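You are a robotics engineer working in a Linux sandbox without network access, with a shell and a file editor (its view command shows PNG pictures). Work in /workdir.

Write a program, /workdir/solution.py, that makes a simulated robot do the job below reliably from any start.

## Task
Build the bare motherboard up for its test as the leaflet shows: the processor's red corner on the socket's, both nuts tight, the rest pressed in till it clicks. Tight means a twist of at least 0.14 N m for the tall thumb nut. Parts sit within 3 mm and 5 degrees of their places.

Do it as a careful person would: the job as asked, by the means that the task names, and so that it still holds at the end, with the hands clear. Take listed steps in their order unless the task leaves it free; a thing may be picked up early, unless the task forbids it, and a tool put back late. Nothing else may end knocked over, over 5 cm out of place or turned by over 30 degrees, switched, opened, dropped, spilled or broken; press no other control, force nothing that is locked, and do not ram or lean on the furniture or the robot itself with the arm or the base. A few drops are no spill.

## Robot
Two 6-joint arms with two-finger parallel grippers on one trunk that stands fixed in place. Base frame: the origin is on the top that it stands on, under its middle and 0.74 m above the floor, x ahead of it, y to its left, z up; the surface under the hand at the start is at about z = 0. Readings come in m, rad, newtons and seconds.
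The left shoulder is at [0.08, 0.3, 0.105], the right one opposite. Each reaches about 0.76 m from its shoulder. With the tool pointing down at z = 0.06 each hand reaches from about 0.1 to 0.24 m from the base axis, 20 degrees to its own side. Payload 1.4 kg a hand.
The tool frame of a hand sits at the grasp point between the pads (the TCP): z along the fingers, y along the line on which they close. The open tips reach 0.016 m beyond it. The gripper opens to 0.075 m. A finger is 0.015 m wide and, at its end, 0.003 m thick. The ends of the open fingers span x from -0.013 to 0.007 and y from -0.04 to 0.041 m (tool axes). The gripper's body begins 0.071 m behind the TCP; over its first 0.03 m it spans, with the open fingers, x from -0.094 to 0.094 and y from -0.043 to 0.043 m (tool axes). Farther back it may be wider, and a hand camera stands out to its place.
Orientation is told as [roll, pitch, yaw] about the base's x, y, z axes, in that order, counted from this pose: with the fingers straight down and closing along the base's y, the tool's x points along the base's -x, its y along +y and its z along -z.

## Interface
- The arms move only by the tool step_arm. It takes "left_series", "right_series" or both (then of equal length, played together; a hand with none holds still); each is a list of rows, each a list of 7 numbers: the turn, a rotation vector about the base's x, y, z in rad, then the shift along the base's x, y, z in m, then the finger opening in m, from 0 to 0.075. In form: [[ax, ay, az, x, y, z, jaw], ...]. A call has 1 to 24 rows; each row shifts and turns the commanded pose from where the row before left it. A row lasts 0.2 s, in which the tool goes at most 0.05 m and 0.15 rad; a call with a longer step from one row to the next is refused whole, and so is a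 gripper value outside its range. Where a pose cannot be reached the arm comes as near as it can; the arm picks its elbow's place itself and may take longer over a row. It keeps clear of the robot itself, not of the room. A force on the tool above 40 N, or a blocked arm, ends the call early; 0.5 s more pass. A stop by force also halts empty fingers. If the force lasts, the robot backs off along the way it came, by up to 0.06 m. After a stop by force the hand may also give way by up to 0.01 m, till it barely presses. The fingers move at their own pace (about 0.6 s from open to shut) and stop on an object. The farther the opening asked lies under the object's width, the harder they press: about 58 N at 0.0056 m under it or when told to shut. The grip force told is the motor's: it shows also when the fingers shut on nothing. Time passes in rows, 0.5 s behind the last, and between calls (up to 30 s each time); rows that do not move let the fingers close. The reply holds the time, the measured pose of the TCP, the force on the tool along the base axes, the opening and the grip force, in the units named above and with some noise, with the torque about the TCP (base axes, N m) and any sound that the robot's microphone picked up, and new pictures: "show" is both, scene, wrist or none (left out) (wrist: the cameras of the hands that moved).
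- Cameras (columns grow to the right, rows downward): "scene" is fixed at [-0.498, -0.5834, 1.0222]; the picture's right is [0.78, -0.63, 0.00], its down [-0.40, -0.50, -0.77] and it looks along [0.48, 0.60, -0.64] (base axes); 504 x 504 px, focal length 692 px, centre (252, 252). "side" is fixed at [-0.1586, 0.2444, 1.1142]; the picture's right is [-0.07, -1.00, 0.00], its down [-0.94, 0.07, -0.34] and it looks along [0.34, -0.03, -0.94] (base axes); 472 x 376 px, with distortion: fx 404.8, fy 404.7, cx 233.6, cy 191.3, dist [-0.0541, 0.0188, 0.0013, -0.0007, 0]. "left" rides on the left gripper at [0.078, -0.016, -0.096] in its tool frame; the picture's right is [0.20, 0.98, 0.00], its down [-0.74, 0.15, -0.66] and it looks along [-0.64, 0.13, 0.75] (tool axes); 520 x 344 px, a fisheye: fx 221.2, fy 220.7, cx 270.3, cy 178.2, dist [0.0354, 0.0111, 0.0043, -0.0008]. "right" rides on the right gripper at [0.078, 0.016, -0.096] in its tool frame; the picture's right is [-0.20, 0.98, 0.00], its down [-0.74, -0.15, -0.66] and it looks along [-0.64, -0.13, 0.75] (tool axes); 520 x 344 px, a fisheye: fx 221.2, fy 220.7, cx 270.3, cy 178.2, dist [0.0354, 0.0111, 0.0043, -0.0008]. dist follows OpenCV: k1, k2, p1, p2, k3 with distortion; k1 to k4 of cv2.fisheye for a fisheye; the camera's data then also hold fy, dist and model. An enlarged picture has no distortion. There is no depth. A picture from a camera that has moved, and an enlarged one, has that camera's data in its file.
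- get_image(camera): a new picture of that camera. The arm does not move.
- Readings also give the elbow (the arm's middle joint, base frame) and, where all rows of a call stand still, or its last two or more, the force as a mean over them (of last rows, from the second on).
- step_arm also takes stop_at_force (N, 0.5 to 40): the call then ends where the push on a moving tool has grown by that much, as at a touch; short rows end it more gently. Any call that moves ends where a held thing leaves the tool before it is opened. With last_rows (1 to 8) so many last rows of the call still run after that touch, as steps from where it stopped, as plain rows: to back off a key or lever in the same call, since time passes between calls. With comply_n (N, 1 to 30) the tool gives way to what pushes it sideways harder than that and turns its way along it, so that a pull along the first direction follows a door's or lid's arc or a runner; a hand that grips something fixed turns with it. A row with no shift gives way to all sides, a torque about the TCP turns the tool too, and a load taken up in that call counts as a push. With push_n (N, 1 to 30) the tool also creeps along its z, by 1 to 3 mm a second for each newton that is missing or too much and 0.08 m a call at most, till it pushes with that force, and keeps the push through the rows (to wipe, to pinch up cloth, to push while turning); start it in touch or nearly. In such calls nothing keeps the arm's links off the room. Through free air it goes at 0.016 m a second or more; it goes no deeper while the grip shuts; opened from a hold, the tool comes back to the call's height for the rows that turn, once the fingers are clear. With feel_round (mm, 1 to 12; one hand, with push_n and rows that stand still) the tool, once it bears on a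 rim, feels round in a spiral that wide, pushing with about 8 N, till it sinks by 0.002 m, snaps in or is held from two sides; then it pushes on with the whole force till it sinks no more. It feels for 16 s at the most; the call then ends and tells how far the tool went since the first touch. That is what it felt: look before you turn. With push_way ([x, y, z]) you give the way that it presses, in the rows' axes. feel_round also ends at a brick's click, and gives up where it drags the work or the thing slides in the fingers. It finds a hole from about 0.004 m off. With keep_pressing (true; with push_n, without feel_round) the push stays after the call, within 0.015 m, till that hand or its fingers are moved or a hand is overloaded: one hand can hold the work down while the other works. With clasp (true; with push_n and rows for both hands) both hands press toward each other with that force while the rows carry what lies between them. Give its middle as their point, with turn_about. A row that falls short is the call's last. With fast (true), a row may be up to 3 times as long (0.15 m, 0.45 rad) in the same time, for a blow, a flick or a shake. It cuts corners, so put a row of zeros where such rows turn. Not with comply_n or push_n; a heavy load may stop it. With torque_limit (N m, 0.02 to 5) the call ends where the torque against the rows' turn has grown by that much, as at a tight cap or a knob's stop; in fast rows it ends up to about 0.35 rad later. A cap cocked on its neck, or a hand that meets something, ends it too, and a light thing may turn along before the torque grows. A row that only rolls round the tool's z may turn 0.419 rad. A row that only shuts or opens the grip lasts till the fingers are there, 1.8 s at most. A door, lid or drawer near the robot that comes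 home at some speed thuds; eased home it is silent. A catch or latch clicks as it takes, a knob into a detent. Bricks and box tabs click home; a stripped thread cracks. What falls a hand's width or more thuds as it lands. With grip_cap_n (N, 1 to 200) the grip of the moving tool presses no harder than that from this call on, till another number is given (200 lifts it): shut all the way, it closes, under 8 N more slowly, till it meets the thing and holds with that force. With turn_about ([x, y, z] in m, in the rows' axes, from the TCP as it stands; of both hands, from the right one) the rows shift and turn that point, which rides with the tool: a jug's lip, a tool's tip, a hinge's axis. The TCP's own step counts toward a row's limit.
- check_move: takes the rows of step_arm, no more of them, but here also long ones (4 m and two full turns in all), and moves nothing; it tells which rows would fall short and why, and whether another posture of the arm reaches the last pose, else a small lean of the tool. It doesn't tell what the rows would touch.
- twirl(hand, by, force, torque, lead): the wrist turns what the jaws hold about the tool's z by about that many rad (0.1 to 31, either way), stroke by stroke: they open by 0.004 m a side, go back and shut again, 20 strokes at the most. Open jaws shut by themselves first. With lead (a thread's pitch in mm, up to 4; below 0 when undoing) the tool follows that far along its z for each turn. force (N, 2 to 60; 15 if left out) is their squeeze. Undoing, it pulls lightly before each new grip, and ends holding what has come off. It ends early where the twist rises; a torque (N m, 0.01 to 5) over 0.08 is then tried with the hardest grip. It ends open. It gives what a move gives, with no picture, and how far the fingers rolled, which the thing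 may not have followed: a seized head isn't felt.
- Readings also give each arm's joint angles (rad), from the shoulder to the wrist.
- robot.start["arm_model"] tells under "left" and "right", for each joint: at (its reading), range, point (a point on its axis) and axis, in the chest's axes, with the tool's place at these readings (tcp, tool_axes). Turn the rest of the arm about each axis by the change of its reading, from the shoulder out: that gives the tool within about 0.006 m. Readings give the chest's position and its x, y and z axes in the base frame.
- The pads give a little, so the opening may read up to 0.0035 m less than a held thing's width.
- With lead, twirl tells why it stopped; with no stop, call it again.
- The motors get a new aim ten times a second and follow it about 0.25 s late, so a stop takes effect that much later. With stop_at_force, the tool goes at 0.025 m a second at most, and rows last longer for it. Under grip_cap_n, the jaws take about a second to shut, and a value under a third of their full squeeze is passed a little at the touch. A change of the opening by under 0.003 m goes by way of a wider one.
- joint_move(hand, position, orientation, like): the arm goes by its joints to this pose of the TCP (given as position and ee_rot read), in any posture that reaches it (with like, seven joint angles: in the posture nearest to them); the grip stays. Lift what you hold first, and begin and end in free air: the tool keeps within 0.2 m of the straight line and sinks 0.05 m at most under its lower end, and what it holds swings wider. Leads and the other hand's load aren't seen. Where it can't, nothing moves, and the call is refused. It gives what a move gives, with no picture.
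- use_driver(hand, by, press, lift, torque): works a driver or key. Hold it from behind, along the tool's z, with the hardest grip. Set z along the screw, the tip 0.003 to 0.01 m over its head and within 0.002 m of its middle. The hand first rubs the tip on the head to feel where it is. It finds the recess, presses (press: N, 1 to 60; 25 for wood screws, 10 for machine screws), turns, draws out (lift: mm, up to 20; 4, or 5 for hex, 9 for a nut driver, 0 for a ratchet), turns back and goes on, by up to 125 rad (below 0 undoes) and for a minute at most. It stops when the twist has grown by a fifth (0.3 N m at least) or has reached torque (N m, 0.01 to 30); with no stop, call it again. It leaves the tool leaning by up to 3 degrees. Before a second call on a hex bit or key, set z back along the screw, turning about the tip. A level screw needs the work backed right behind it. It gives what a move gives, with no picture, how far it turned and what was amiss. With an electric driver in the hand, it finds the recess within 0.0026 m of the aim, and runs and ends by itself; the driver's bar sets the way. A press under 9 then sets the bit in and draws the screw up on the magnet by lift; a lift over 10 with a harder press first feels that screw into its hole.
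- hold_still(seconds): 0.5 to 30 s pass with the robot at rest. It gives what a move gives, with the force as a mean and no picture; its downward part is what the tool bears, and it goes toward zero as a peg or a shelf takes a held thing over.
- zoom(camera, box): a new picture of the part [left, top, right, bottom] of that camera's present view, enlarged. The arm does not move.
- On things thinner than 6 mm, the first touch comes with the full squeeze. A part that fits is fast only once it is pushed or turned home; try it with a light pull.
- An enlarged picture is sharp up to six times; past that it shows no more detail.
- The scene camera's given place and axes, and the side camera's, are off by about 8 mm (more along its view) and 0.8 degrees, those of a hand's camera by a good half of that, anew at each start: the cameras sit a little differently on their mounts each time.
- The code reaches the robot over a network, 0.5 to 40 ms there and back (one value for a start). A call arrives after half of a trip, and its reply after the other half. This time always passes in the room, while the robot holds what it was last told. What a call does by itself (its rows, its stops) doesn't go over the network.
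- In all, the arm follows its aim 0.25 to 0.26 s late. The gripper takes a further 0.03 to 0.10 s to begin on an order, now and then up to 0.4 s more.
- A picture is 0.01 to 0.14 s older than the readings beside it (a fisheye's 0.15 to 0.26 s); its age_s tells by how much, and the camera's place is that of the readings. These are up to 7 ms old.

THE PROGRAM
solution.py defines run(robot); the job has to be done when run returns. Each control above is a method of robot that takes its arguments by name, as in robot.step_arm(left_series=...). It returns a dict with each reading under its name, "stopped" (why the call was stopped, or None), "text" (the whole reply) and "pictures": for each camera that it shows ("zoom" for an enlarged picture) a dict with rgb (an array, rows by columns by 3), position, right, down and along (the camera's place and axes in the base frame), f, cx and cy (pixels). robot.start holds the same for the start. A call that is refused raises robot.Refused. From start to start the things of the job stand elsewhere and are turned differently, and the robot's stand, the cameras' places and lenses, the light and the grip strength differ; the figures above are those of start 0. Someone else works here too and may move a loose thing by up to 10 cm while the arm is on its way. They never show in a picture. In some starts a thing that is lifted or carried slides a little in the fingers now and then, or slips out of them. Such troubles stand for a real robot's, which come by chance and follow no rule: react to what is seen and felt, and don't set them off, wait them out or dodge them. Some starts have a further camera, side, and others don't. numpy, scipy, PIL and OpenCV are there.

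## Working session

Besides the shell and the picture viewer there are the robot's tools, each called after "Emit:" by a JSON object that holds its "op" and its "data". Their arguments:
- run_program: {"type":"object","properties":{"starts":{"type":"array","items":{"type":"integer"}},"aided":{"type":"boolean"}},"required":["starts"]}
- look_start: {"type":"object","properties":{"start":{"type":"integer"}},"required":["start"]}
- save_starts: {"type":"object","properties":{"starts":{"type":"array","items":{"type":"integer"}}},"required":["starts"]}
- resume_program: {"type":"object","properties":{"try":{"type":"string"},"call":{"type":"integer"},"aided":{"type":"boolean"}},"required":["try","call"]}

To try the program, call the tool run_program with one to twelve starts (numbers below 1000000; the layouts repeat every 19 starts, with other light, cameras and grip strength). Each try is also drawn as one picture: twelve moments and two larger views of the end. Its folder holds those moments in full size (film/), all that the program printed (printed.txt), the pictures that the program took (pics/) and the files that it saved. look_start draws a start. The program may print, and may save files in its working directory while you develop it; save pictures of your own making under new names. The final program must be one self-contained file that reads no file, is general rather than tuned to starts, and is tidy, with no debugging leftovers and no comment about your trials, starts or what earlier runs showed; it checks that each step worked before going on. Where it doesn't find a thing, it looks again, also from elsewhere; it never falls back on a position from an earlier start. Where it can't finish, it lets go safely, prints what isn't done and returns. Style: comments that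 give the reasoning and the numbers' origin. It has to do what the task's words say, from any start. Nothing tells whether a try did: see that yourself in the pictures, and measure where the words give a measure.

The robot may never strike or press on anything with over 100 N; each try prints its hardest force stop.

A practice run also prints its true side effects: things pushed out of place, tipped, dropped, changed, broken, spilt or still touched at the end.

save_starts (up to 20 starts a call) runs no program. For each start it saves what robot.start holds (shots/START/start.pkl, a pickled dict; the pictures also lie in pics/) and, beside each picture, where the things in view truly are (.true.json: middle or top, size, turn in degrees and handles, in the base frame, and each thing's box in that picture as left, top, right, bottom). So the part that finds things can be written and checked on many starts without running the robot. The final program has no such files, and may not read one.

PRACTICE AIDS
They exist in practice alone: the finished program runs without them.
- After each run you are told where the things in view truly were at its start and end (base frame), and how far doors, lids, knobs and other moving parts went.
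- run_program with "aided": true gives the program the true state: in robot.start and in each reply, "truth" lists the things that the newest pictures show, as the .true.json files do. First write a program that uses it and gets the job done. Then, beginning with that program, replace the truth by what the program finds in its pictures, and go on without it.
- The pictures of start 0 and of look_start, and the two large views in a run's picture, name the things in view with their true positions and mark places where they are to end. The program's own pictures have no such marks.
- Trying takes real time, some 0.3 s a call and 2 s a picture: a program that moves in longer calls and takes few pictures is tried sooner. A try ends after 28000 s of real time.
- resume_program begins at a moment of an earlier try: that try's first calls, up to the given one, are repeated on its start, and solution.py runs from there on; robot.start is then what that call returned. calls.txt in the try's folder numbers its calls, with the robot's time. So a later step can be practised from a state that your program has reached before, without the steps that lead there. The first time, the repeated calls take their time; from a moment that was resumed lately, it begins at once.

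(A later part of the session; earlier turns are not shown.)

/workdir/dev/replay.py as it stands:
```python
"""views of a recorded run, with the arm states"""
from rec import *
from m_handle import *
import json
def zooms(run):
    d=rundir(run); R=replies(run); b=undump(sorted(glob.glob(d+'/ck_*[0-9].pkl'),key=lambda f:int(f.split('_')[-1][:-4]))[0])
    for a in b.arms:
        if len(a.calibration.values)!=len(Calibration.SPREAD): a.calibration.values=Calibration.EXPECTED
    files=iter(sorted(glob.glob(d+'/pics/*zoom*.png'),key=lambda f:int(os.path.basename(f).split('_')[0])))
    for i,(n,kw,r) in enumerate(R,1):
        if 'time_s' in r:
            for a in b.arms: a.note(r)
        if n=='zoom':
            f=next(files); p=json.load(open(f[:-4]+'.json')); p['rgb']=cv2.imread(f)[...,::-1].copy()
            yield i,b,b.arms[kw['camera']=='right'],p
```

```bash
cd /workdir; cat dev/exp3.py | head -60; grep -h -E "stroke|final|nut on|seated" runs/009_start8/log.txt | cut -c1-250 | head -50
```

```text
from exp2 import *
def run(robot):
    robot=Rec(robot); b,th,goal=undump('/workdir/runs/011_start8/ck_166_tight.pkl',robot); a=b.arms[0]
    for x in b.arms: x.note(robot.start)
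    robot.start=dict(robot.start,pictures={x.side:x.lens for x in b.arms})
    R=b.arms[1]
    for rows in ([[0,0,0,0,0,-.1,.05],[0,0,0,-.25,0,0,.05],[0,0,0,.25,0,0,.05]],[[0,0,0,0,0,-.01,.05]]):
        r=robot.check_move(right_series=rows); b.log({k:v for k,v in r.items() if k!='truth'})
    up=pose((0,0,(37-8+16)*MM),np.diag([-1.,1,-1]))
    yaws=np.arange(0,6.28,.05); q,room=a.calibration.posture(goal@turned(np.outer(yaws,Z))@up); mid=yaws[np.argmin(np.abs(q[:,5]))]
    yaws=(mid+np.arange(-1.75,1.76,.125))[::-1]; rise=-.0005
    def tools(r): return shifted(goal,r*Z)@turned(np.outer(yaws,Z))@up
    for cap,n,d in ((200,10,.006),(200,10,.006),(200,12,.01),(200,20,.01),(200,30,.02),(200,30,.04)):
        a.settle(tools(rise+.004)[8],within=(1.2*MM,)*3,angle=.02)
        a.settle(tools(rise)[8],within=(1.2*MM,)*3,angle=.02); a.set_jaw(0,grip_cap_n=cap); out=[]; T0=tools(rise)[8]; A0=a.aim; R0=a.read
        for k in range(0,n):
            a.play([nudged(A0,[0,0,-d*k,0,0,0])]); t=a.twist; b.call('hold_still',seconds=1); out.append((t*1e3,a.twist*1e3,step_between(a.aim,a.read)[2]*1e3,step_between(R0,a.read)[2]*1e3,a.opening*1e4))
        a.glide(a.tool); a.set_jaw(.026); v=a.view(th.points(.012),th)
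        b.log('final',cap,'\n',np.array(out).T.round(),tr(b,'tall thumb nut')[0],view=v)
    a.glide(backed(a.tool)); 
    th.pose=shifted(goal,-.0037*Z)
    for k in range(2):
        q,c=a.viewpoint(th.points(.01),.13,[v.eye],[th]); a.travel(q); v=a.view(th.points(.012),th); b.log('look',view=v)
    a.travel(Arm.RESTING)
#168 t204 c7 seated? 0.81 [ 9.6  4.   8.1 -0.4 -0.6 -0. ] [(array([  6., -40.,  35.]), -90.0, 0)] v24
#206 t253 c8 seated? 0.95 [ 1.2 -4.4  6.5 -0.1  0.2  0.6] [(array([  6. , -40. ,  31.5]), -90.0, 0)] v31
#243 t292 c9 seated? 0.76 [-2.1  1.3 -3.5 -0.2  0.  -0.1] [(array([  6., -40.,  40.]), -90.0, 0)] v37
#278 t330 c11 nut on 0.86 [ -4.3   7.7 -68.9  -1.5   1.2   3.2] [(array([ 6. ,  4. , 50.5]), 88.0, 0), (array([-144. ,   -7. ,   12.5]), -110.0, 0)] v43
#296 t355 c11 stroke 0 tq [ 70. 120.  70.  80.] lag [12.9  4.4 11.2  7.7] z [3.5 3.7 3.1 3. ] g 8.2 seen 0.89 [11.4 -8.9  2.2] [(array([ 6. ,  4. , 50.5]), -113.0, 0), (array([-144. ,   -7. ,   12.5]), -110.0, 0)] v44
#307 t374 c11 stroke 1 tq [ 70. 100.  50.  80.] lag [ 7.6  9.5 11.3  5.8] z [3.4 3.4 2.8 3.2] g 13.1 seen 0.84 [12.8 -4.3  1.7] [(array([ 6. ,  4. , 49.5]), 52.0, 0), (array([-144. ,   -7. ,   12.5]), -110.0, 0)] v45
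#319 t394 c11 stroke 2 tq [ 40.  50.  40. 110.] lag [ 4.8 10.4  9.2  7.5] z [2.2 1.9 1.7 1.6] g 13.3 seen 0.88 [11.1 -9.3  1.7] [(array([ 6. ,  4. , 49.5]), -151.0, 0), (array([-144. ,   -7. ,   12.5]), -110.0, 0)] v46
#331 t414 c11 stroke 3 tq [90. 70. 50. 60.] lag [12.8 11.6 11.2  5.6] z [2.4 2.  2.2 2.1] g 12.2 seen 0.88 [10.  -8.8  1.4] [(array([ 6. ,  4. , 49.5]), 19.0, 0), (array([-144. ,   -7. ,   12.5]), -110.0, 0)] v47
#343 t434 c11 stroke 4 tq [80. 80. 50. 50.] lag [14.4 10.7 11.2 10.5] z [1.7 1.5 1.4 1.6] g 6.3 seen 0.84 [11.4 -8.7  0.8] [(array([ 6. ,  4. , 48.5]), -176.0, 0), (array([-144. ,   -7. ,   12.5]), -110.0, 0)] v48
#355 t454 c11 stroke 5 tq [-50.  70.  90.  70.] lag [ 9.4  6.4 13.2  9.4] z [0.5 0.1 0.4 0.2] g 10.1 seen 0.86 [11.7 -6.6  0.3] [(array([ 6. ,  4. , 48.5]), -22.0, 0), (array([-144. ,   -7. ,   12.5]), -110.0, 0)] v49
#367 t474 c11 stroke 6 tq [100.  80.  50.  30.] lag [ 9.6 12.5 11.2  5.4] z [-1.3 -1.3 -1.  -1.5] g 9.9 seen 0.89 [11.9 -8.9  0.1] [(array([ 6. ,  4. , 47.5]), 153.0, 0), (array([-144. ,   -7. ,   12.5]), -110.0, 0)] v50
#379 t494 c12 stroke 7 tq [ 90.  40.  70. 100.] lag [ 7.2 11.5 10.2 12.5] z [-0.4 -0.2 -0.1 -0.5] g 6.2 seen 0.82 [ 7.8 -9.9 -0.1] [(array([ 6. ,  4. , 47.5]), -42.0, 0), (array([-144. ,   -7. ,   12.5]), -110.0, 0)] v51
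#391 t514 c12 stroke 8 tq [ 80.  60. 100.  80.] lag [ 7.8 13.5  8.3  6.5] z [-0.1  0.1  0.1 -0.2] g 8.8 seen 0.87 [13.4 -3.1 -0.6] [(array([ 6. ,  4. , 47.5]), 112.0, 0), (array([-144. ,   -7. ,   12.5]), -110.0, 0)] v52
#404 t535 c12 stroke 9 tq [ 60.  50.  50. 130.] lag [ 9.2 11.4  5.3  7.7] z [-0.3 -0.2 -0.2 -0.4] g 6.2 seen 0.9 [ 9.9 -9.6 -0.7] [(array([ 6. ,  4. , 46.5]), -71.0, 0), (array([-144. ,   -7. ,   12.5]), -110.0, 0)] v53
#416 t555 c12 stroke 10 tq [40. 50. 70. 60.] lag [5.4 9.5 7.2 7.5] z [ 0.4  0.1  0.1 -0.1] g 10.4 seen 0.87 [ 8.7 -7.7 -1.4] [(array([ 6. ,  4. , 46.5]), 91.0, 0), (array([-144. ,   -7. ,   12.5]), -110.0, 0)] v54
#428 t576 c12 stroke 11 tq [50. 30. 70. 40.] lag [ 7.4  6.7 13.2  3.6] z [1.3 1.  1.1 0.7] g 10.3 seen 0.89 [10.8 -5.9 -1.6] [(array([ 6. ,  4. , 46.5]), -113.0, 0), (array([-144. ,   -7. ,   12.5]), -110.0, 0)] v55
#440 t597 c12 stroke 12 tq [ 20. 110.  80.  50.] lag [11.4  9.4  9.2  8.6] z [1.  0.8 0.8 0.8] g 7.8 seen 0.86 [12.9 -5.2 -2.2] [(array([ 6. ,  4. , 45.5]), 67.0, 0), (array([-144. ,   -7. ,   12.5]), -110.0, 0)] v56
#452 t617 c12 stroke 13 tq [30. 10. 90. 10.] lag [11.4  9.3 13.3 10.5] z [0.5 0.5 0.3 0.3] g 13.0 seen 0.89 [11.2 -6.5 -2.5] [(array([ 6. ,  4. , 45.5]), -125.0, 0), (array([-144. ,   -7. ,   12.5]), -110.0, 0)] v57
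#481 t644 c13 final [[  80.    70.    60.     0.     0.    20.    40.    80.    30.    50.   -10.    60.    10.    60.     0.    40.    50.    60.    40.    70.    60.    70.    40.
#486 t648 c13 seated? 0.0 [0. 0. 0. 0. 0. 0.] [(array([ 6. ,  4. , 45.5]), -147.0, 0), (array([-144. ,   -7. ,   12.5]), -110.0, 0)] v58
#532 t694 c14 nut on 0.87 [-7.1 -1.8 -9.9  0.4 -0.7  3.9] [(array([ 6. ,  4. , 45.5]), -147.0, 0), (array([  6. , -84. ,  50.5]), -90.0, 0)] v64
#542 t708 c14 stroke 0 tq [50. 60.] lag [4.8 6.3] z [4.7 4.9] g 10.1 seen 0.86 [10.7  3.5  2.9] [(array([ 6. ,  4. , 45.5]), -147.0, 0), (array([  6. , -84. ,  50.5]), -173.0, 0)] v65
#550 t719 c14 stroke 1 tq [70. 30.] lag [4.8 0.5] z [3.  2.9] g 12.4 seen 0.87 [11.9  3.1  2.9] [(array([ 6. ,  4. , 45.5]), -147.0, 0), (array([  6. , -84. ,  50.5]), 98.0, 0)] v66
#558 t731 c14 stroke 2 tq [50. 70.] lag [5.8 6.3] z [3.8 2.8] g 12.9 seen 0.88 [10.5  2.9  2.7] [(array([ 6. ,  4. , 45.5]), -147.0, 0), (array([  6. , -84. ,  50.5]), 8.0, 0)] v67
#566 t743 c14 stroke 3 tq [80. 40.] lag [1.8 6.4] z [1.4 1.1] g 12.0 seen 0.88 [10.3  3.1  2.6] [(array([ 6. ,  4. , 45.5]), -147.0, 0), (array([  6. , -84. ,  49.5]), -82.0, 0)] v68
#576 t756 c15 stroke 4 tq [60. 60.] lag [3.8 0.3] z [1.9 1.8] g 13.0 seen 0.86 [8.8 2.8 2.1] [(array([ 6. ,  4. , 45.5]), -147.0, 0), (array([  6. , -84. ,  49.5]), -173.0, 0)] v69
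#584 t768 c15 stroke 5 tq [ 60. -20.] lag [4.8 2.3] z [1.6 1.4] g 6.6 seen 0.86 [10.2  0.8  1.8] [(array([ 6. ,  4. , 45.5]), -147.0, 0), (array([  6. , -84. ,  49.5]), 98.0, 0)] v70
#593 t780 c15 stroke 6 tq [120.  10.] lag [8.8 4.4] z [ 0.1 -0.1] g 13.2 seen 0.86 [8.2 2.4 2.1] [(array([ 6. ,  4. , 45.5]), -147.0, 0), (array([  6. , -84. ,  49.5]), 8.0, 0)] v71
#601 t792 c15 stroke 7 tq [50. 50.] lag [3.8 1.3] z [-0.3 -0.6] g 13.3 seen 0.87 [13.1  5.4  1.8] [(array([ 6. ,  4. , 45.5]), -147.0, 0), (array([  6. , -84. ,  49.5]), -83.0, 0)] v72
#609 t804 c15 stroke 8 tq [40. 10.] lag [6.8 4.4] z [-1.  -1.3] g 6.1 seen 0.85 [10.4  4.8  1.4] [(array([ 6. ,  4. , 45.5]), -147.0, 0), (array([  6. , -84. ,  49.5]), -172.0, 0)] v73
#617 t816 c15 stroke 9 tq [30. 10.] lag [5.8 0.4] z [-1.4 -1.7] g 10.6 seen 0.86 [12.2  4.1  1.7] [(array([ 6. ,  4. , 45.5]), -147.0, 0), (array([  6. , -84. ,  48.5]), 97.0, 0)] v74
#627 t830 c15 stroke 10 tq [50. 40.] lag [8.8 7.5] z [-3.2 -3.3] g 6.7 seen 0.87 [10.3  4.2  1.2] [(array([ 6. ,  4. , 45.5]), -147.0, 0), (array([  6. , -84. ,  48.5]), 8.0, 0)] v75
#637 t843 c15 stroke 11 tq [60. 60.] lag [3.8 1.4] z [-1.7 -2.1] g 13.8 seen 0.87 [11.4  5.3  1.1] [(array([ 6. ,  4. , 45.5]), -147.0, 0), (array([  6. , -84. ,  48.5]), -83.0, 0)] v76
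#645 t855 c16 stroke 12 tq [80. 10.] lag [12.8  8.4] z [-1.9 -2. ] g 10.6 seen 0.87 [10.   5.4  0.9] [(array([ 6. ,  4. , 45.5]), -147.0, 0), (array([  6. , -84. ,  48.5]), -171.0, 0)] v77
#654 t868 c16 stroke 13 tq [80. 90.] lag [6.8 6.5] z [-1.9 -2.1] g 11.1 seen 0.86 [11.3  3.2  0.8] [(array([ 6. ,  4. , 45.5]), -147.0, 0), (array([  6. , -84. ,  48.5]), 99.0, 0)] v78
#684 t894 c16 final [[  20.   100.    20.     0.    90.    60.    50.    90.    20.    40.    30.    90.    50.    70.    50.    70.    50.    60.    80.   110.    40.   130.    70.
#689 t898 c16 seated? 0.89 [ -0.6  10.  -10.5  -0.4  -0.3   1. ] [(array([ 6. ,  4. , 45.5]), -147.0, 0), (array([  6. , -84. ,  48.5]), 80.0, 0)] v79
#725 t945 c18 seated? 0.9 [-15.8  -6.8  17.6  -1.4   1.6   3.2] [(array([  5. , -38. ,  68.4]), -90.0, 2)] v85
```

```bash
cd /workdir; sed -n 60,80p dev/exp1.py | cut -c1-260; grep -h -v -E "survey|inspect" runs/008_start6/log.txt | cut -c1-190 | sed -n 5,62p
```

```text
            if th.kind is not FRAME:
                a.slide(a.leaning(level(),pt,-3*Z),4*MM); where(b,a,goal,'3N')
                a.play(a.leaning(level(),pt,np.array([(2*np.cos(x),2*np.sin(x),-3) for x in np.arange(8)*np.pi/3]+[(0,0,-3)]))); where(b,a,goal,'wiggle')
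            if th.kind is NUT:
                a.slide(a.leaning(level(),pt,-1*Z),4*MM)
                r=b.call('twirl',hand=a.side,by=25,force=20,torque=.2,lead=.7); where(b,a,goal,'twirl'); a.load=None; a.jaw=a.opening; a.aim=a.read; a.glide(backed(a.tool))
            else:
                if th.kind not in (FRAME,COOLER,PROCESSOR):
                  for f in (8,14,20,26,32,37):
                    a.slide(a.leaning(level(),pt,-f*Z),10*MM,2); where(b,a,goal,'push%d'%f)
                    if b.clicks>n0: break
                if th.kind is not FRAME: a.glide(level()); where(b,a,goal,'after')
                let_go(a)
            th.pose=F; v=a.view(th.points(.012),th); G,_,q=fit_edges(v,th.shape,goal,spread(.03,.002),100)
            b.log('seated?',q,step_between(goal,G)/MM,[((np.array(x['centre'])-board_at(b.st)-th.shape.middle)/MM,x['yaw'],x['tilt']) for x in b.robot.truth if x['name']==t['name']],view=v,thing=(th.shape,G))
def run(robot):
    st=int(os.getcwd().split('start')[-1].split('_')[0]); robot=Rec(robot)
    b=begin(robot,st); b.st=st; T=[t for t in truth(st) if t['name'] in NAMES]; todo=[]
    for th in b.things:
        t=next((t for t in T if NAMES[t['name']] is th.kind),None)
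        if t is None: continue
#133 t177 c5 plan 1.52 [('pick', 'left', 174), ('seat', 'left', 174)]
#136 t183 c5 take long heat sink 0.94 [ 3.5  3.3  1.7 -0.   0.7 -0.1] v23
#141 t188 c5 shut 13.1 14.0
#144 t191 c5 hold long heat sink [0.89, 0.79] [-53.   -8.2 -40.3  -0.3   2.2   1.3] v24
#148 t198 c5 board [-0.8  0.4 -0.1 -0.1 -0.1 -0. ]
#149 t198 c5 hold long heat sink [0.86, 0.78] [-25.9  -0.9 -15.1  -0.1   0.7   0.1] v25
#152 t200 c5 hover [ 3.3  0.1  1.9  0.2 -0.1  6.5] F [1.7, -1.0, 1.0] op 13.1
#153 t202 c6 down [3.3 0.1 1.9 0.1 0.  2.5] F [1.9, -1.5, 2.3] op 13.1
#154 t202 c6 3N [ 0.  -3.5  0.6  0.3  0.1  2.7] F [5.1, -3.4, 4.8] op 13.1
#155 t205 c6 wiggle [-3.5  2.5 -3.   0.9 -2.1  2. ] F [-4.0, 3.9, -0.1] op 13.1
#156 t206 c6 push8 [-1.7  0.4 -2.2  1.3 -1.9  1.5] F [1.1, 1.8, 7.7] op 13.1
#157 t207 c6 push14 [-3.5  2.4 -2.2  1.3 -1.4  0.9] F [1.2, -0.6, 13.8] op 13.1
#158 t209 c6 push20 [-6.4  2.9  3.1  0.4 -1.7 -0.2] F [1.1, -0.6, 19.6] op 13.1
#159 t210 c6 push26 [-5.7 12.6  4.9 -1.7 -1.2 -2.5] F [0.0, 0.6, 22.9] op 13.1
#160 t211 c6 push32 [-6.8 26.1 10.  -2.9 -0.6 -7.6] F [0.1, 1.3, 29.0] op 13.1
#161 t213 c6 push37 [-4.7 27.9  9.7 -2.9 -0.4 -8.4] F [1.9, -0.1, 33.2] op 13.1
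#162 t215 c6 after [-25.5   0.7  10.1   0.7  -2.8   2.2] F [2.5, -1.4, 0.5] op 13.1
#166 t218 c6 seated? 0.97 [11.9 -6.3 -0.  -0.4  2.2  3.4] [(array([ 55., -40.,  34.]), -90.0, 0)] v26
#173 t230 c6 plan 1.23 [('pick', 'left', 121), ('seat', 'left', 121)]
#176 t234 c6 take square heat sink 0.94 [ 1.9  1.5 -1.2  0.3  0.4  0.1] v29
#181 t238 c6 shut 31.1 32.0
#184 t241 c6 hold square heat sink [0.82, 0.82] [  5.3 -17.3   0.3  -1.1  -0.2  -0.7] v30
#187 t245 c6 board [-0.4 -0.2  1.5  0.4  0.5 -0.2]
#188 t245 c7 hold square heat sink [0.81, 0.81] [ 1.5 15.5 -2.2  0.3 -0.   0.3] v31
#195 t251 c7 hover [ 1.2 -0.4  0.2 -0.1  0.3  4.9] F [2.2, -1.2, 0.8] op 31.1
#196 t252 c7 down [-3.7 -2.3 -0.8  0.  -0.4  1.4] F [-1.4, -0.6, 1.4] op 31.1
#197 t253 c7   > step_arm {} heard: snap
#197 t253 c7 3N [ 0.4  4.6  0.6 -0.4 -0.5  0.3] F [-2.4, -0.8, -2.1] op 31.1
#198 t255 c7 wiggle [ 0.4  4.8  2.1 -0.7 -1.5  0.2] F [-1.3, 1.6, 1.2] op 30.8
#199 t256 c7 push8 [ 2.4  4.7  2.7 -0.5 -0.7  0.1] F [0.1, 0.7, 6.8] op 30.8
#200 t257 c7 push14 [ 2.3  2.7  1.7 -0.2 -0.6 -0.2] F [1.1, -0.6, 13.9] op 30.8
#201 t258 c7 push20 [ 2.3  2.7  1.2 -0.2 -0.5 -0.6] F [-0.3, -0.5, 19.1] op 30.8
#202 t260 c7 push26 [ 2.3  2.7  1.2 -0.1 -0.4 -1. ] F [-0.1, -0.2, 25.6] op 30.8
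#203 t261 c7 push32 [ 9.6 16.4  1.7 -2.1  0.7 -4.6] F [-0.1, -0.3, 28.1] op 30.8
#204 t262 c7 push37 [ 7.6 16.5  2.8 -2.4  0.4 -6.8] F [-0.9, 0.0, 33.2] op 31.1
#205 t263 c7 after [-6.5  6.8  2.  -1.1 -0.8 -1.3] F [-2.6, -0.8, -2.0] op 31.1
#209 t266 c7 seated? 0.94 [ 3.9 -5.3 -2.  -1.2 -0.6  0.6] [(array([-68. ,  86. ,  32.5]), 90.0, 0)] v32
#216 t276 c7 plan 3.5 [('pick', 'left', 10), ('seat', 'left', 10)]
#220 t285 c7 take processor 0.91 [-2.9  1.8  6.3  1.3  0.4  0.5] v35
#226 t290 c7 shut 28.8 29.7
#229 t293 c7 hold processor [0.82, 0.81] [ 0.7  1.3 -2.2  1.6  0.2 -0.6] v36
#229 t293 c8 TROUBLE the left arm finds no free way
#234 t299 c9 TROUBLE the left arm finds no free way
```

```bash
cd /workdir; cut -c1-220 runs/013_start8/log.txt | tail -42; grep -h -A3 "final" runs/011_start8/log.txt | cut -c1-200
```

```text
#63 t938 c1 final 200 
 [[-20. -10. 100.  50. 100. 120. 150. 160. 210. 210.]
 [ 40.  10. 100.  60.  80. 110.  90. 140. 130. 140.]
 [ -2.   4.   9.  15.  18.  22.  23.  25.  26.  25.]
 [  0.   0.  -1.  -1.  -4.  -6. -11. -15. -20. -27.]
 [167. 167. 167. 167. 167. 167. 167. 167. 167. 167.]] (array([ 6. ,  4. , 43.5]), -88.0, 0) v2
#99 t975 c1 final 200 
 [[ 30.  40. 120. 140.  70. 140. 120. 100.  50. 240. 140. 110.]
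 [-20.  80.  80.  90. 130. 140. 160. 150. 130. 140. 140. 170.]
 [  1.   9.  16.  22.  29.  32.  28.  31.  29.  27.  31.  34.]
 [  0.  -2.  -5.  -9. -12. -19. -33. -40. -52. -64. -70. -77.]
 [167. 167. 167. 167. 167. 167. 167. 167. 167. 167. 167. 167.]] (array([ 6. ,  4. , 43.5]), -92.0, 0) v3
#149 t1028 c1 final 200 
 [[  40.   90.  100.  120.  120.  220.  140.  130.  120.  230.  180.  190.  160.  170.  170.  150.  110.  170.  110.  170.]
 [  30.  110.  110.  110.  100.  140.  130.  150.  170.  140.  150.  150.  160.  150.  130.  150.  130.  160.  190.  160.]
 [   1.   10.   16.   21.   29.   29.   32.   34.   30.   30.   33.   31.   34.   32.   38.   32.   35.   33.   37.   35.]
 [   0.   -1.   -5.  -10.  -12.  -22.  -29.  -37.  -51.  -61.  -68.  -80.  -87.  -99. -104. -119. -126. -139. -145. -156.]
 [ 167.  167.  167.  167.  167.  167.  167.  167.  167.  167.  167.  167.  167.  167.  167.  167.  167.  167.  167.  167.]] (array([ 6. ,  4. , 43.5]), -100.0, 0) v4
#220 t1104 c2 final 200 
 [[  40.  170.  160.  170.  140.  310.  170.  200.  150.  200.  160.  200.  190.  240.  240.  290.  330.  260.  280.  270.  270.  220.  300.  310.  340.  350.  320.
   360.  470.  340.]
 [  40.   80.  130.  150.  140.  160.  170.  180.  140.  120.  160.  130.  170.  200.  210.  150.  240.  220.  190.  200.  190.  240.  220.  280.  280.  230.  220.
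   250.  230.  250.]
 [   6.   21.   34.   38.   37.   33.   34.   31.   40.   36.   39.   39.   40.   41.   42.   41.   40.   45.   46.   47.   44.   45.   47.   48.   47.   45.   51.
    50.   48.   55.]
 [   0.   -5.  -12.  -28.  -49.  -73.  -92. -115. -126. -149. -166. -186. -205. -224. -243. -264. -285. -301. -320. -339. -362. -381. -399. -418. -439. -461. -475.
  -496. -518. -531.]
 [ 160.  160.  160.  160.  160.  160.  160.  160.  160.  160.  160.  160.  158.  158.  158.  158.  158.  158.  158.  158.  158.  158.  158.  158.  158.  158.  158.
   158.  158.  158.]] (array([ 6. ,  4. , 43.5]), -133.0, 0) v5
#291 t1182 c2 final 200 
 [[   10.   180.   300.   340.   390.   330.   320.   320.   330.   220.   230.   240.   120.   220.   160.   170.   350.   470.   500.   370.   430.   410.   380.
    440.   410.   420.   410.   430.   470.   460.]
 [    0.   200.   230.   260.   230.   260.   300.   220.   210.   220.   180.   180.   150.    80.    60.   100.   230.   240.   270.   300.   280.   300.   330.
    350.   310.   340.   320.   330.   360.   380.]
 [   -0.    33.    49.    55.    52.    52.    48.    44.    40.    42.    38.    33.    31.    24.    20.    27.    37.    46.    53.    58.    60.    61.    56.
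     60.    58.    64.    63.    61.    67.    72.]
 [    0.    -7.   -31.   -65.  -108.  -148.  -192.  -236.  -280.  -318.  -362.  -407.  -449.  -496.  -540.  -573.  -603.  -634.  -667.  -702.  -740.  -779.  -823.
   -860.  -902.  -936.  -977. -1019. -1053. -1088.]
 [  167.   167.   167.   167.   167.   168.   168.   167.   167.   167.   167.   164.   162.   160.   158.   157.   157.   157.   157.   158.   158.   158.   158.
    158.   158.   158.   158.   160.   160.   160.]] (array([ 6. ,  4. , 43.5]), -165.0, 0) v6
#295 t1187 c2 look v7
#298 t1190 c2 look v8
```

```bash
cd /workdir; grep -n "fit_edges" dev/calchk.py | cut -c1-260; for r in 008_start9 008_start13 008_start17; do echo $r; grep -h -E "snap|seated|TROUBLE|plan|stopped|>" runs/$r/log.txt | cut -c1-150; done | head -70
```

```text
15:        for k in range(2): seen,left,q=fit_edges(v,BOARD,seen,carried(spread(.01,.003),-v.eye),40,700)
008_start9
008_start13
#132 t164 c5 plan 1.25 [('pick', 'right', 186), ('seat', 'right', 186)]
#160 t196 c5   > step_arm {} heard: snap
#172 t211 c6 seated? 0.84 [-2.2  4.2  2.2 -0.2 -0.   1.2] [(array([ 55., -40.,  33.]), 90.0, 0)] v26
#179 t224 c7 plan 6.36 [('pick', 'left', 57), ('hand', 'right', 125), ('seat', 'right', 125)]
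#222 t274 c8   > step_arm {} heard: snap
#234 t291 c8 seated? 0.88 [ 2.7 -2.4  3.3 -1.8  0.4  1.4] [(array([-68. ,  86. ,  32.5]), 90.0, 0)] v35
#240 t298 c9 plan 4.61 [('pick', 'right', 3), ('seat', 'right', 3)]
#266 t322 c9 seated? 0.88 [  4.2 -15.   -5.2   0.5  -0.3  -1.4] [(array([  6., -40.,  35.]), -90.0, 0)] v41
#272 t330 c9 plan 1.54 [('pick', 'right', 185), ('seat', 'right', 185)]
#285 t344 c10   > step_arm {} stopped in row 9 (right hand): the held thing left the tool; the commanded pose is now the measured one
#285 t344 c10 TROUBLE stopped in row 9 (right hand): the held thing left the tool; the commanded pose is now the measured one
#297 t357 c10 plan 1.93 [('pick', 'right', 96), ('seat', 'right', 96)]
#311 t373 c12 TROUBLE the right arm finds no free way
#323 t389 c13 plan 1.63 [('pick', 'right', 132), ('seat', 'right', 132)]
#354 t490 c13   > twirl {'hand': 'right', 'by': 25, 'force': 20, 'torque': 0.2, 'lead': 0.7} fingers rolled: 1.955 | strokes: 4
#357 t492 c13 seated? 0.79 [ 7.5  2.8  0.2 -0.1 -0.7  3.1] [(array([ 6. ,  4. , 50.5]), -55.0, 0), (array([ 176. , -294. ,    0.5]), 174.0, 0)] v55
#363 t501 c17 TROUBLE no grip takes it to its seat
#375 t519 c21 TROUBLE no grip takes it to its seat
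#387 t538 c22 plan 1.07 [('pick', 'right', 179), ('seat', 'right', 179)]
#413 t563 c22   > step_arm {} heard: snap
#426 t579 c22 seated? 0.82 [ 2.3  4.1 -5.3 -0.5 -0.2  3.3] [(array([-52., -40.,  33.]), -90.0, 0), (array([  96., -245.,   14.]), -90.0, 7)] v65
#432 t588 c23 plan 1.05 [('pick', 'right', 179), ('seat', 'right', 179)]
#453 t613 c24   > step_arm {} heard: snap
#466 t628 c24 seated? 0.81 [12.   5.1 -0.6 -2.   0.4  3.2] [(array([-52., -40.,  33.]), -90.0, 0), (array([-75., -40.,  33.]), -90.0, 0)] v71
#473 t642 c24 plan 1.31 [('pick', 'left', 226), ('seat', 'left', 226)]
#501 t669 c25   > step_arm {} heard: snap
#510 t680 c25 seated? 0.94 [ 6.7  5.   1.1 -0.5  0.7  1.5] [(array([-22.,  35.,  32.]), -90.0, 2)] v77
#516 t687 c25 plan 1.13 [('pick', 'left', 75), ('seat', 'left', 75)]
#551 t724 c26   > step_arm {} heard: snap
#560 t734 c26 seated? 0.95 [ 18.7   6.9 -56.7  -1.4  -0.8   0.4] [(array([-18., 101.,  32.]), 87.0, 1)] v83
#566 t742 c26 plan 1.55 [('pick', 'left', 330), ('seat', 'left', 330)]
#596 t776 c27   > step_arm {} heard: snap
#608 t791 c27 seated? 0.93 [ -2.2   4.4 -12.3  -0.2   0.8   0.6] [(array([-78.,  50.,  32.]), 90.0, 0)] v89
#614 t798 c32 plan 5.79 [('pick', 'left', 213), ('hand', 'right', 24), ('seat', 'right', 24)]
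#660 t860 c33   > step_arm {} heard: snap
#664 t866 c33   > step_arm {} stops so far: 1 | stopped in row 4 (right hand): the arm was blocked; the commanded pose is now the measured one
#664 t866 c33 TROUBLE stopped in row 4 (right hand): the arm was blocked; the commanded pose is now the measured one
#665 t866 c33   > step_arm {} stops so far: 1
#666 t868 c33   > step_arm {} stops so far: 1
#667 t868 c33   > step_arm {} stops so far: 1
#668 t869 c33   > step_arm {} stops so far: 1
#669 t870 c33   > step_arm {} stops so far: 1
#670 t875 c34   > step_arm {} stops so far: 1
#671 t876 c34   > step_arm {} stops so far: 1
#672 t878 c34   > hold_still {'seconds': 0.5} stops so far: 1
#674 t880 c34   > step_arm {} stops so far: 1
#675 t881 c34   > hold_still {'seconds': 0.5} stops so far: 1
#676 t881 c37 TROUBLE no grip takes it to its seat
#677 t886 c37   > step_arm {} stops so far: 1
#678 t887 c37   > step_arm {} stops so far: 1
#679 t888 c37   > step_arm {} stops so far: 1
#680 t888 c37   > step_arm {} stops so far: 1
#681 t889 c37   > step_arm {} stops so far: 1
008_start17
#136 t186 c5 plan 2.84 [('pick', 'left', 208), ('seat', 'left', 208)]
#163 t218 c5   > step_arm {} heard: snap
#173 t232 c5 seated? 0.8 [-0.3 -5.2  1.7  0.2  0.5  1.1] [(array([ 55., -40.,  33.]), 90.0, 0)] v26
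#179 t240 c6 plan 1.2 [('pick', 'left', 121), ('seat', 'left', 121)]
#205 t265 c6   > step_arm {} heard: snap
#215 t275 c6 seated? 0.93 [ 2.7 -3.1 -1.7 -0.6  0.6  0.8] [(array([-68. ,  86. ,  32.5]), 90.0, 0)] v32
#222 t285 c6 plan 3.44 [('pick', 'left', 10), ('seat', 'left', 10)]
#243 t306 c7   > step_arm {} stopped in row 1 (left hand): the held thing left the tool; the commanded pose is now the measured one
#243 t306 c7 TROUBLE stopped in row 1 (left hand): the held thing left the tool; the commanded pose is now the measured one
#255 t321 c7 plan 1.86 [('pick', 'left', 172), ('seat', 'left', 172)]
#256 t325 c8 TROUBLE the left arm finds no free way
#266 t337 c8 plan 1.48 [('pick', 'right', 99), ('seat', 'right', 99)]
#280 t353 c10 TROUBLE the right arm finds no free way
#291 t367 c10 plan 1.63 [('pick', 'left', 133), ('seat', 'left', 133)]
```

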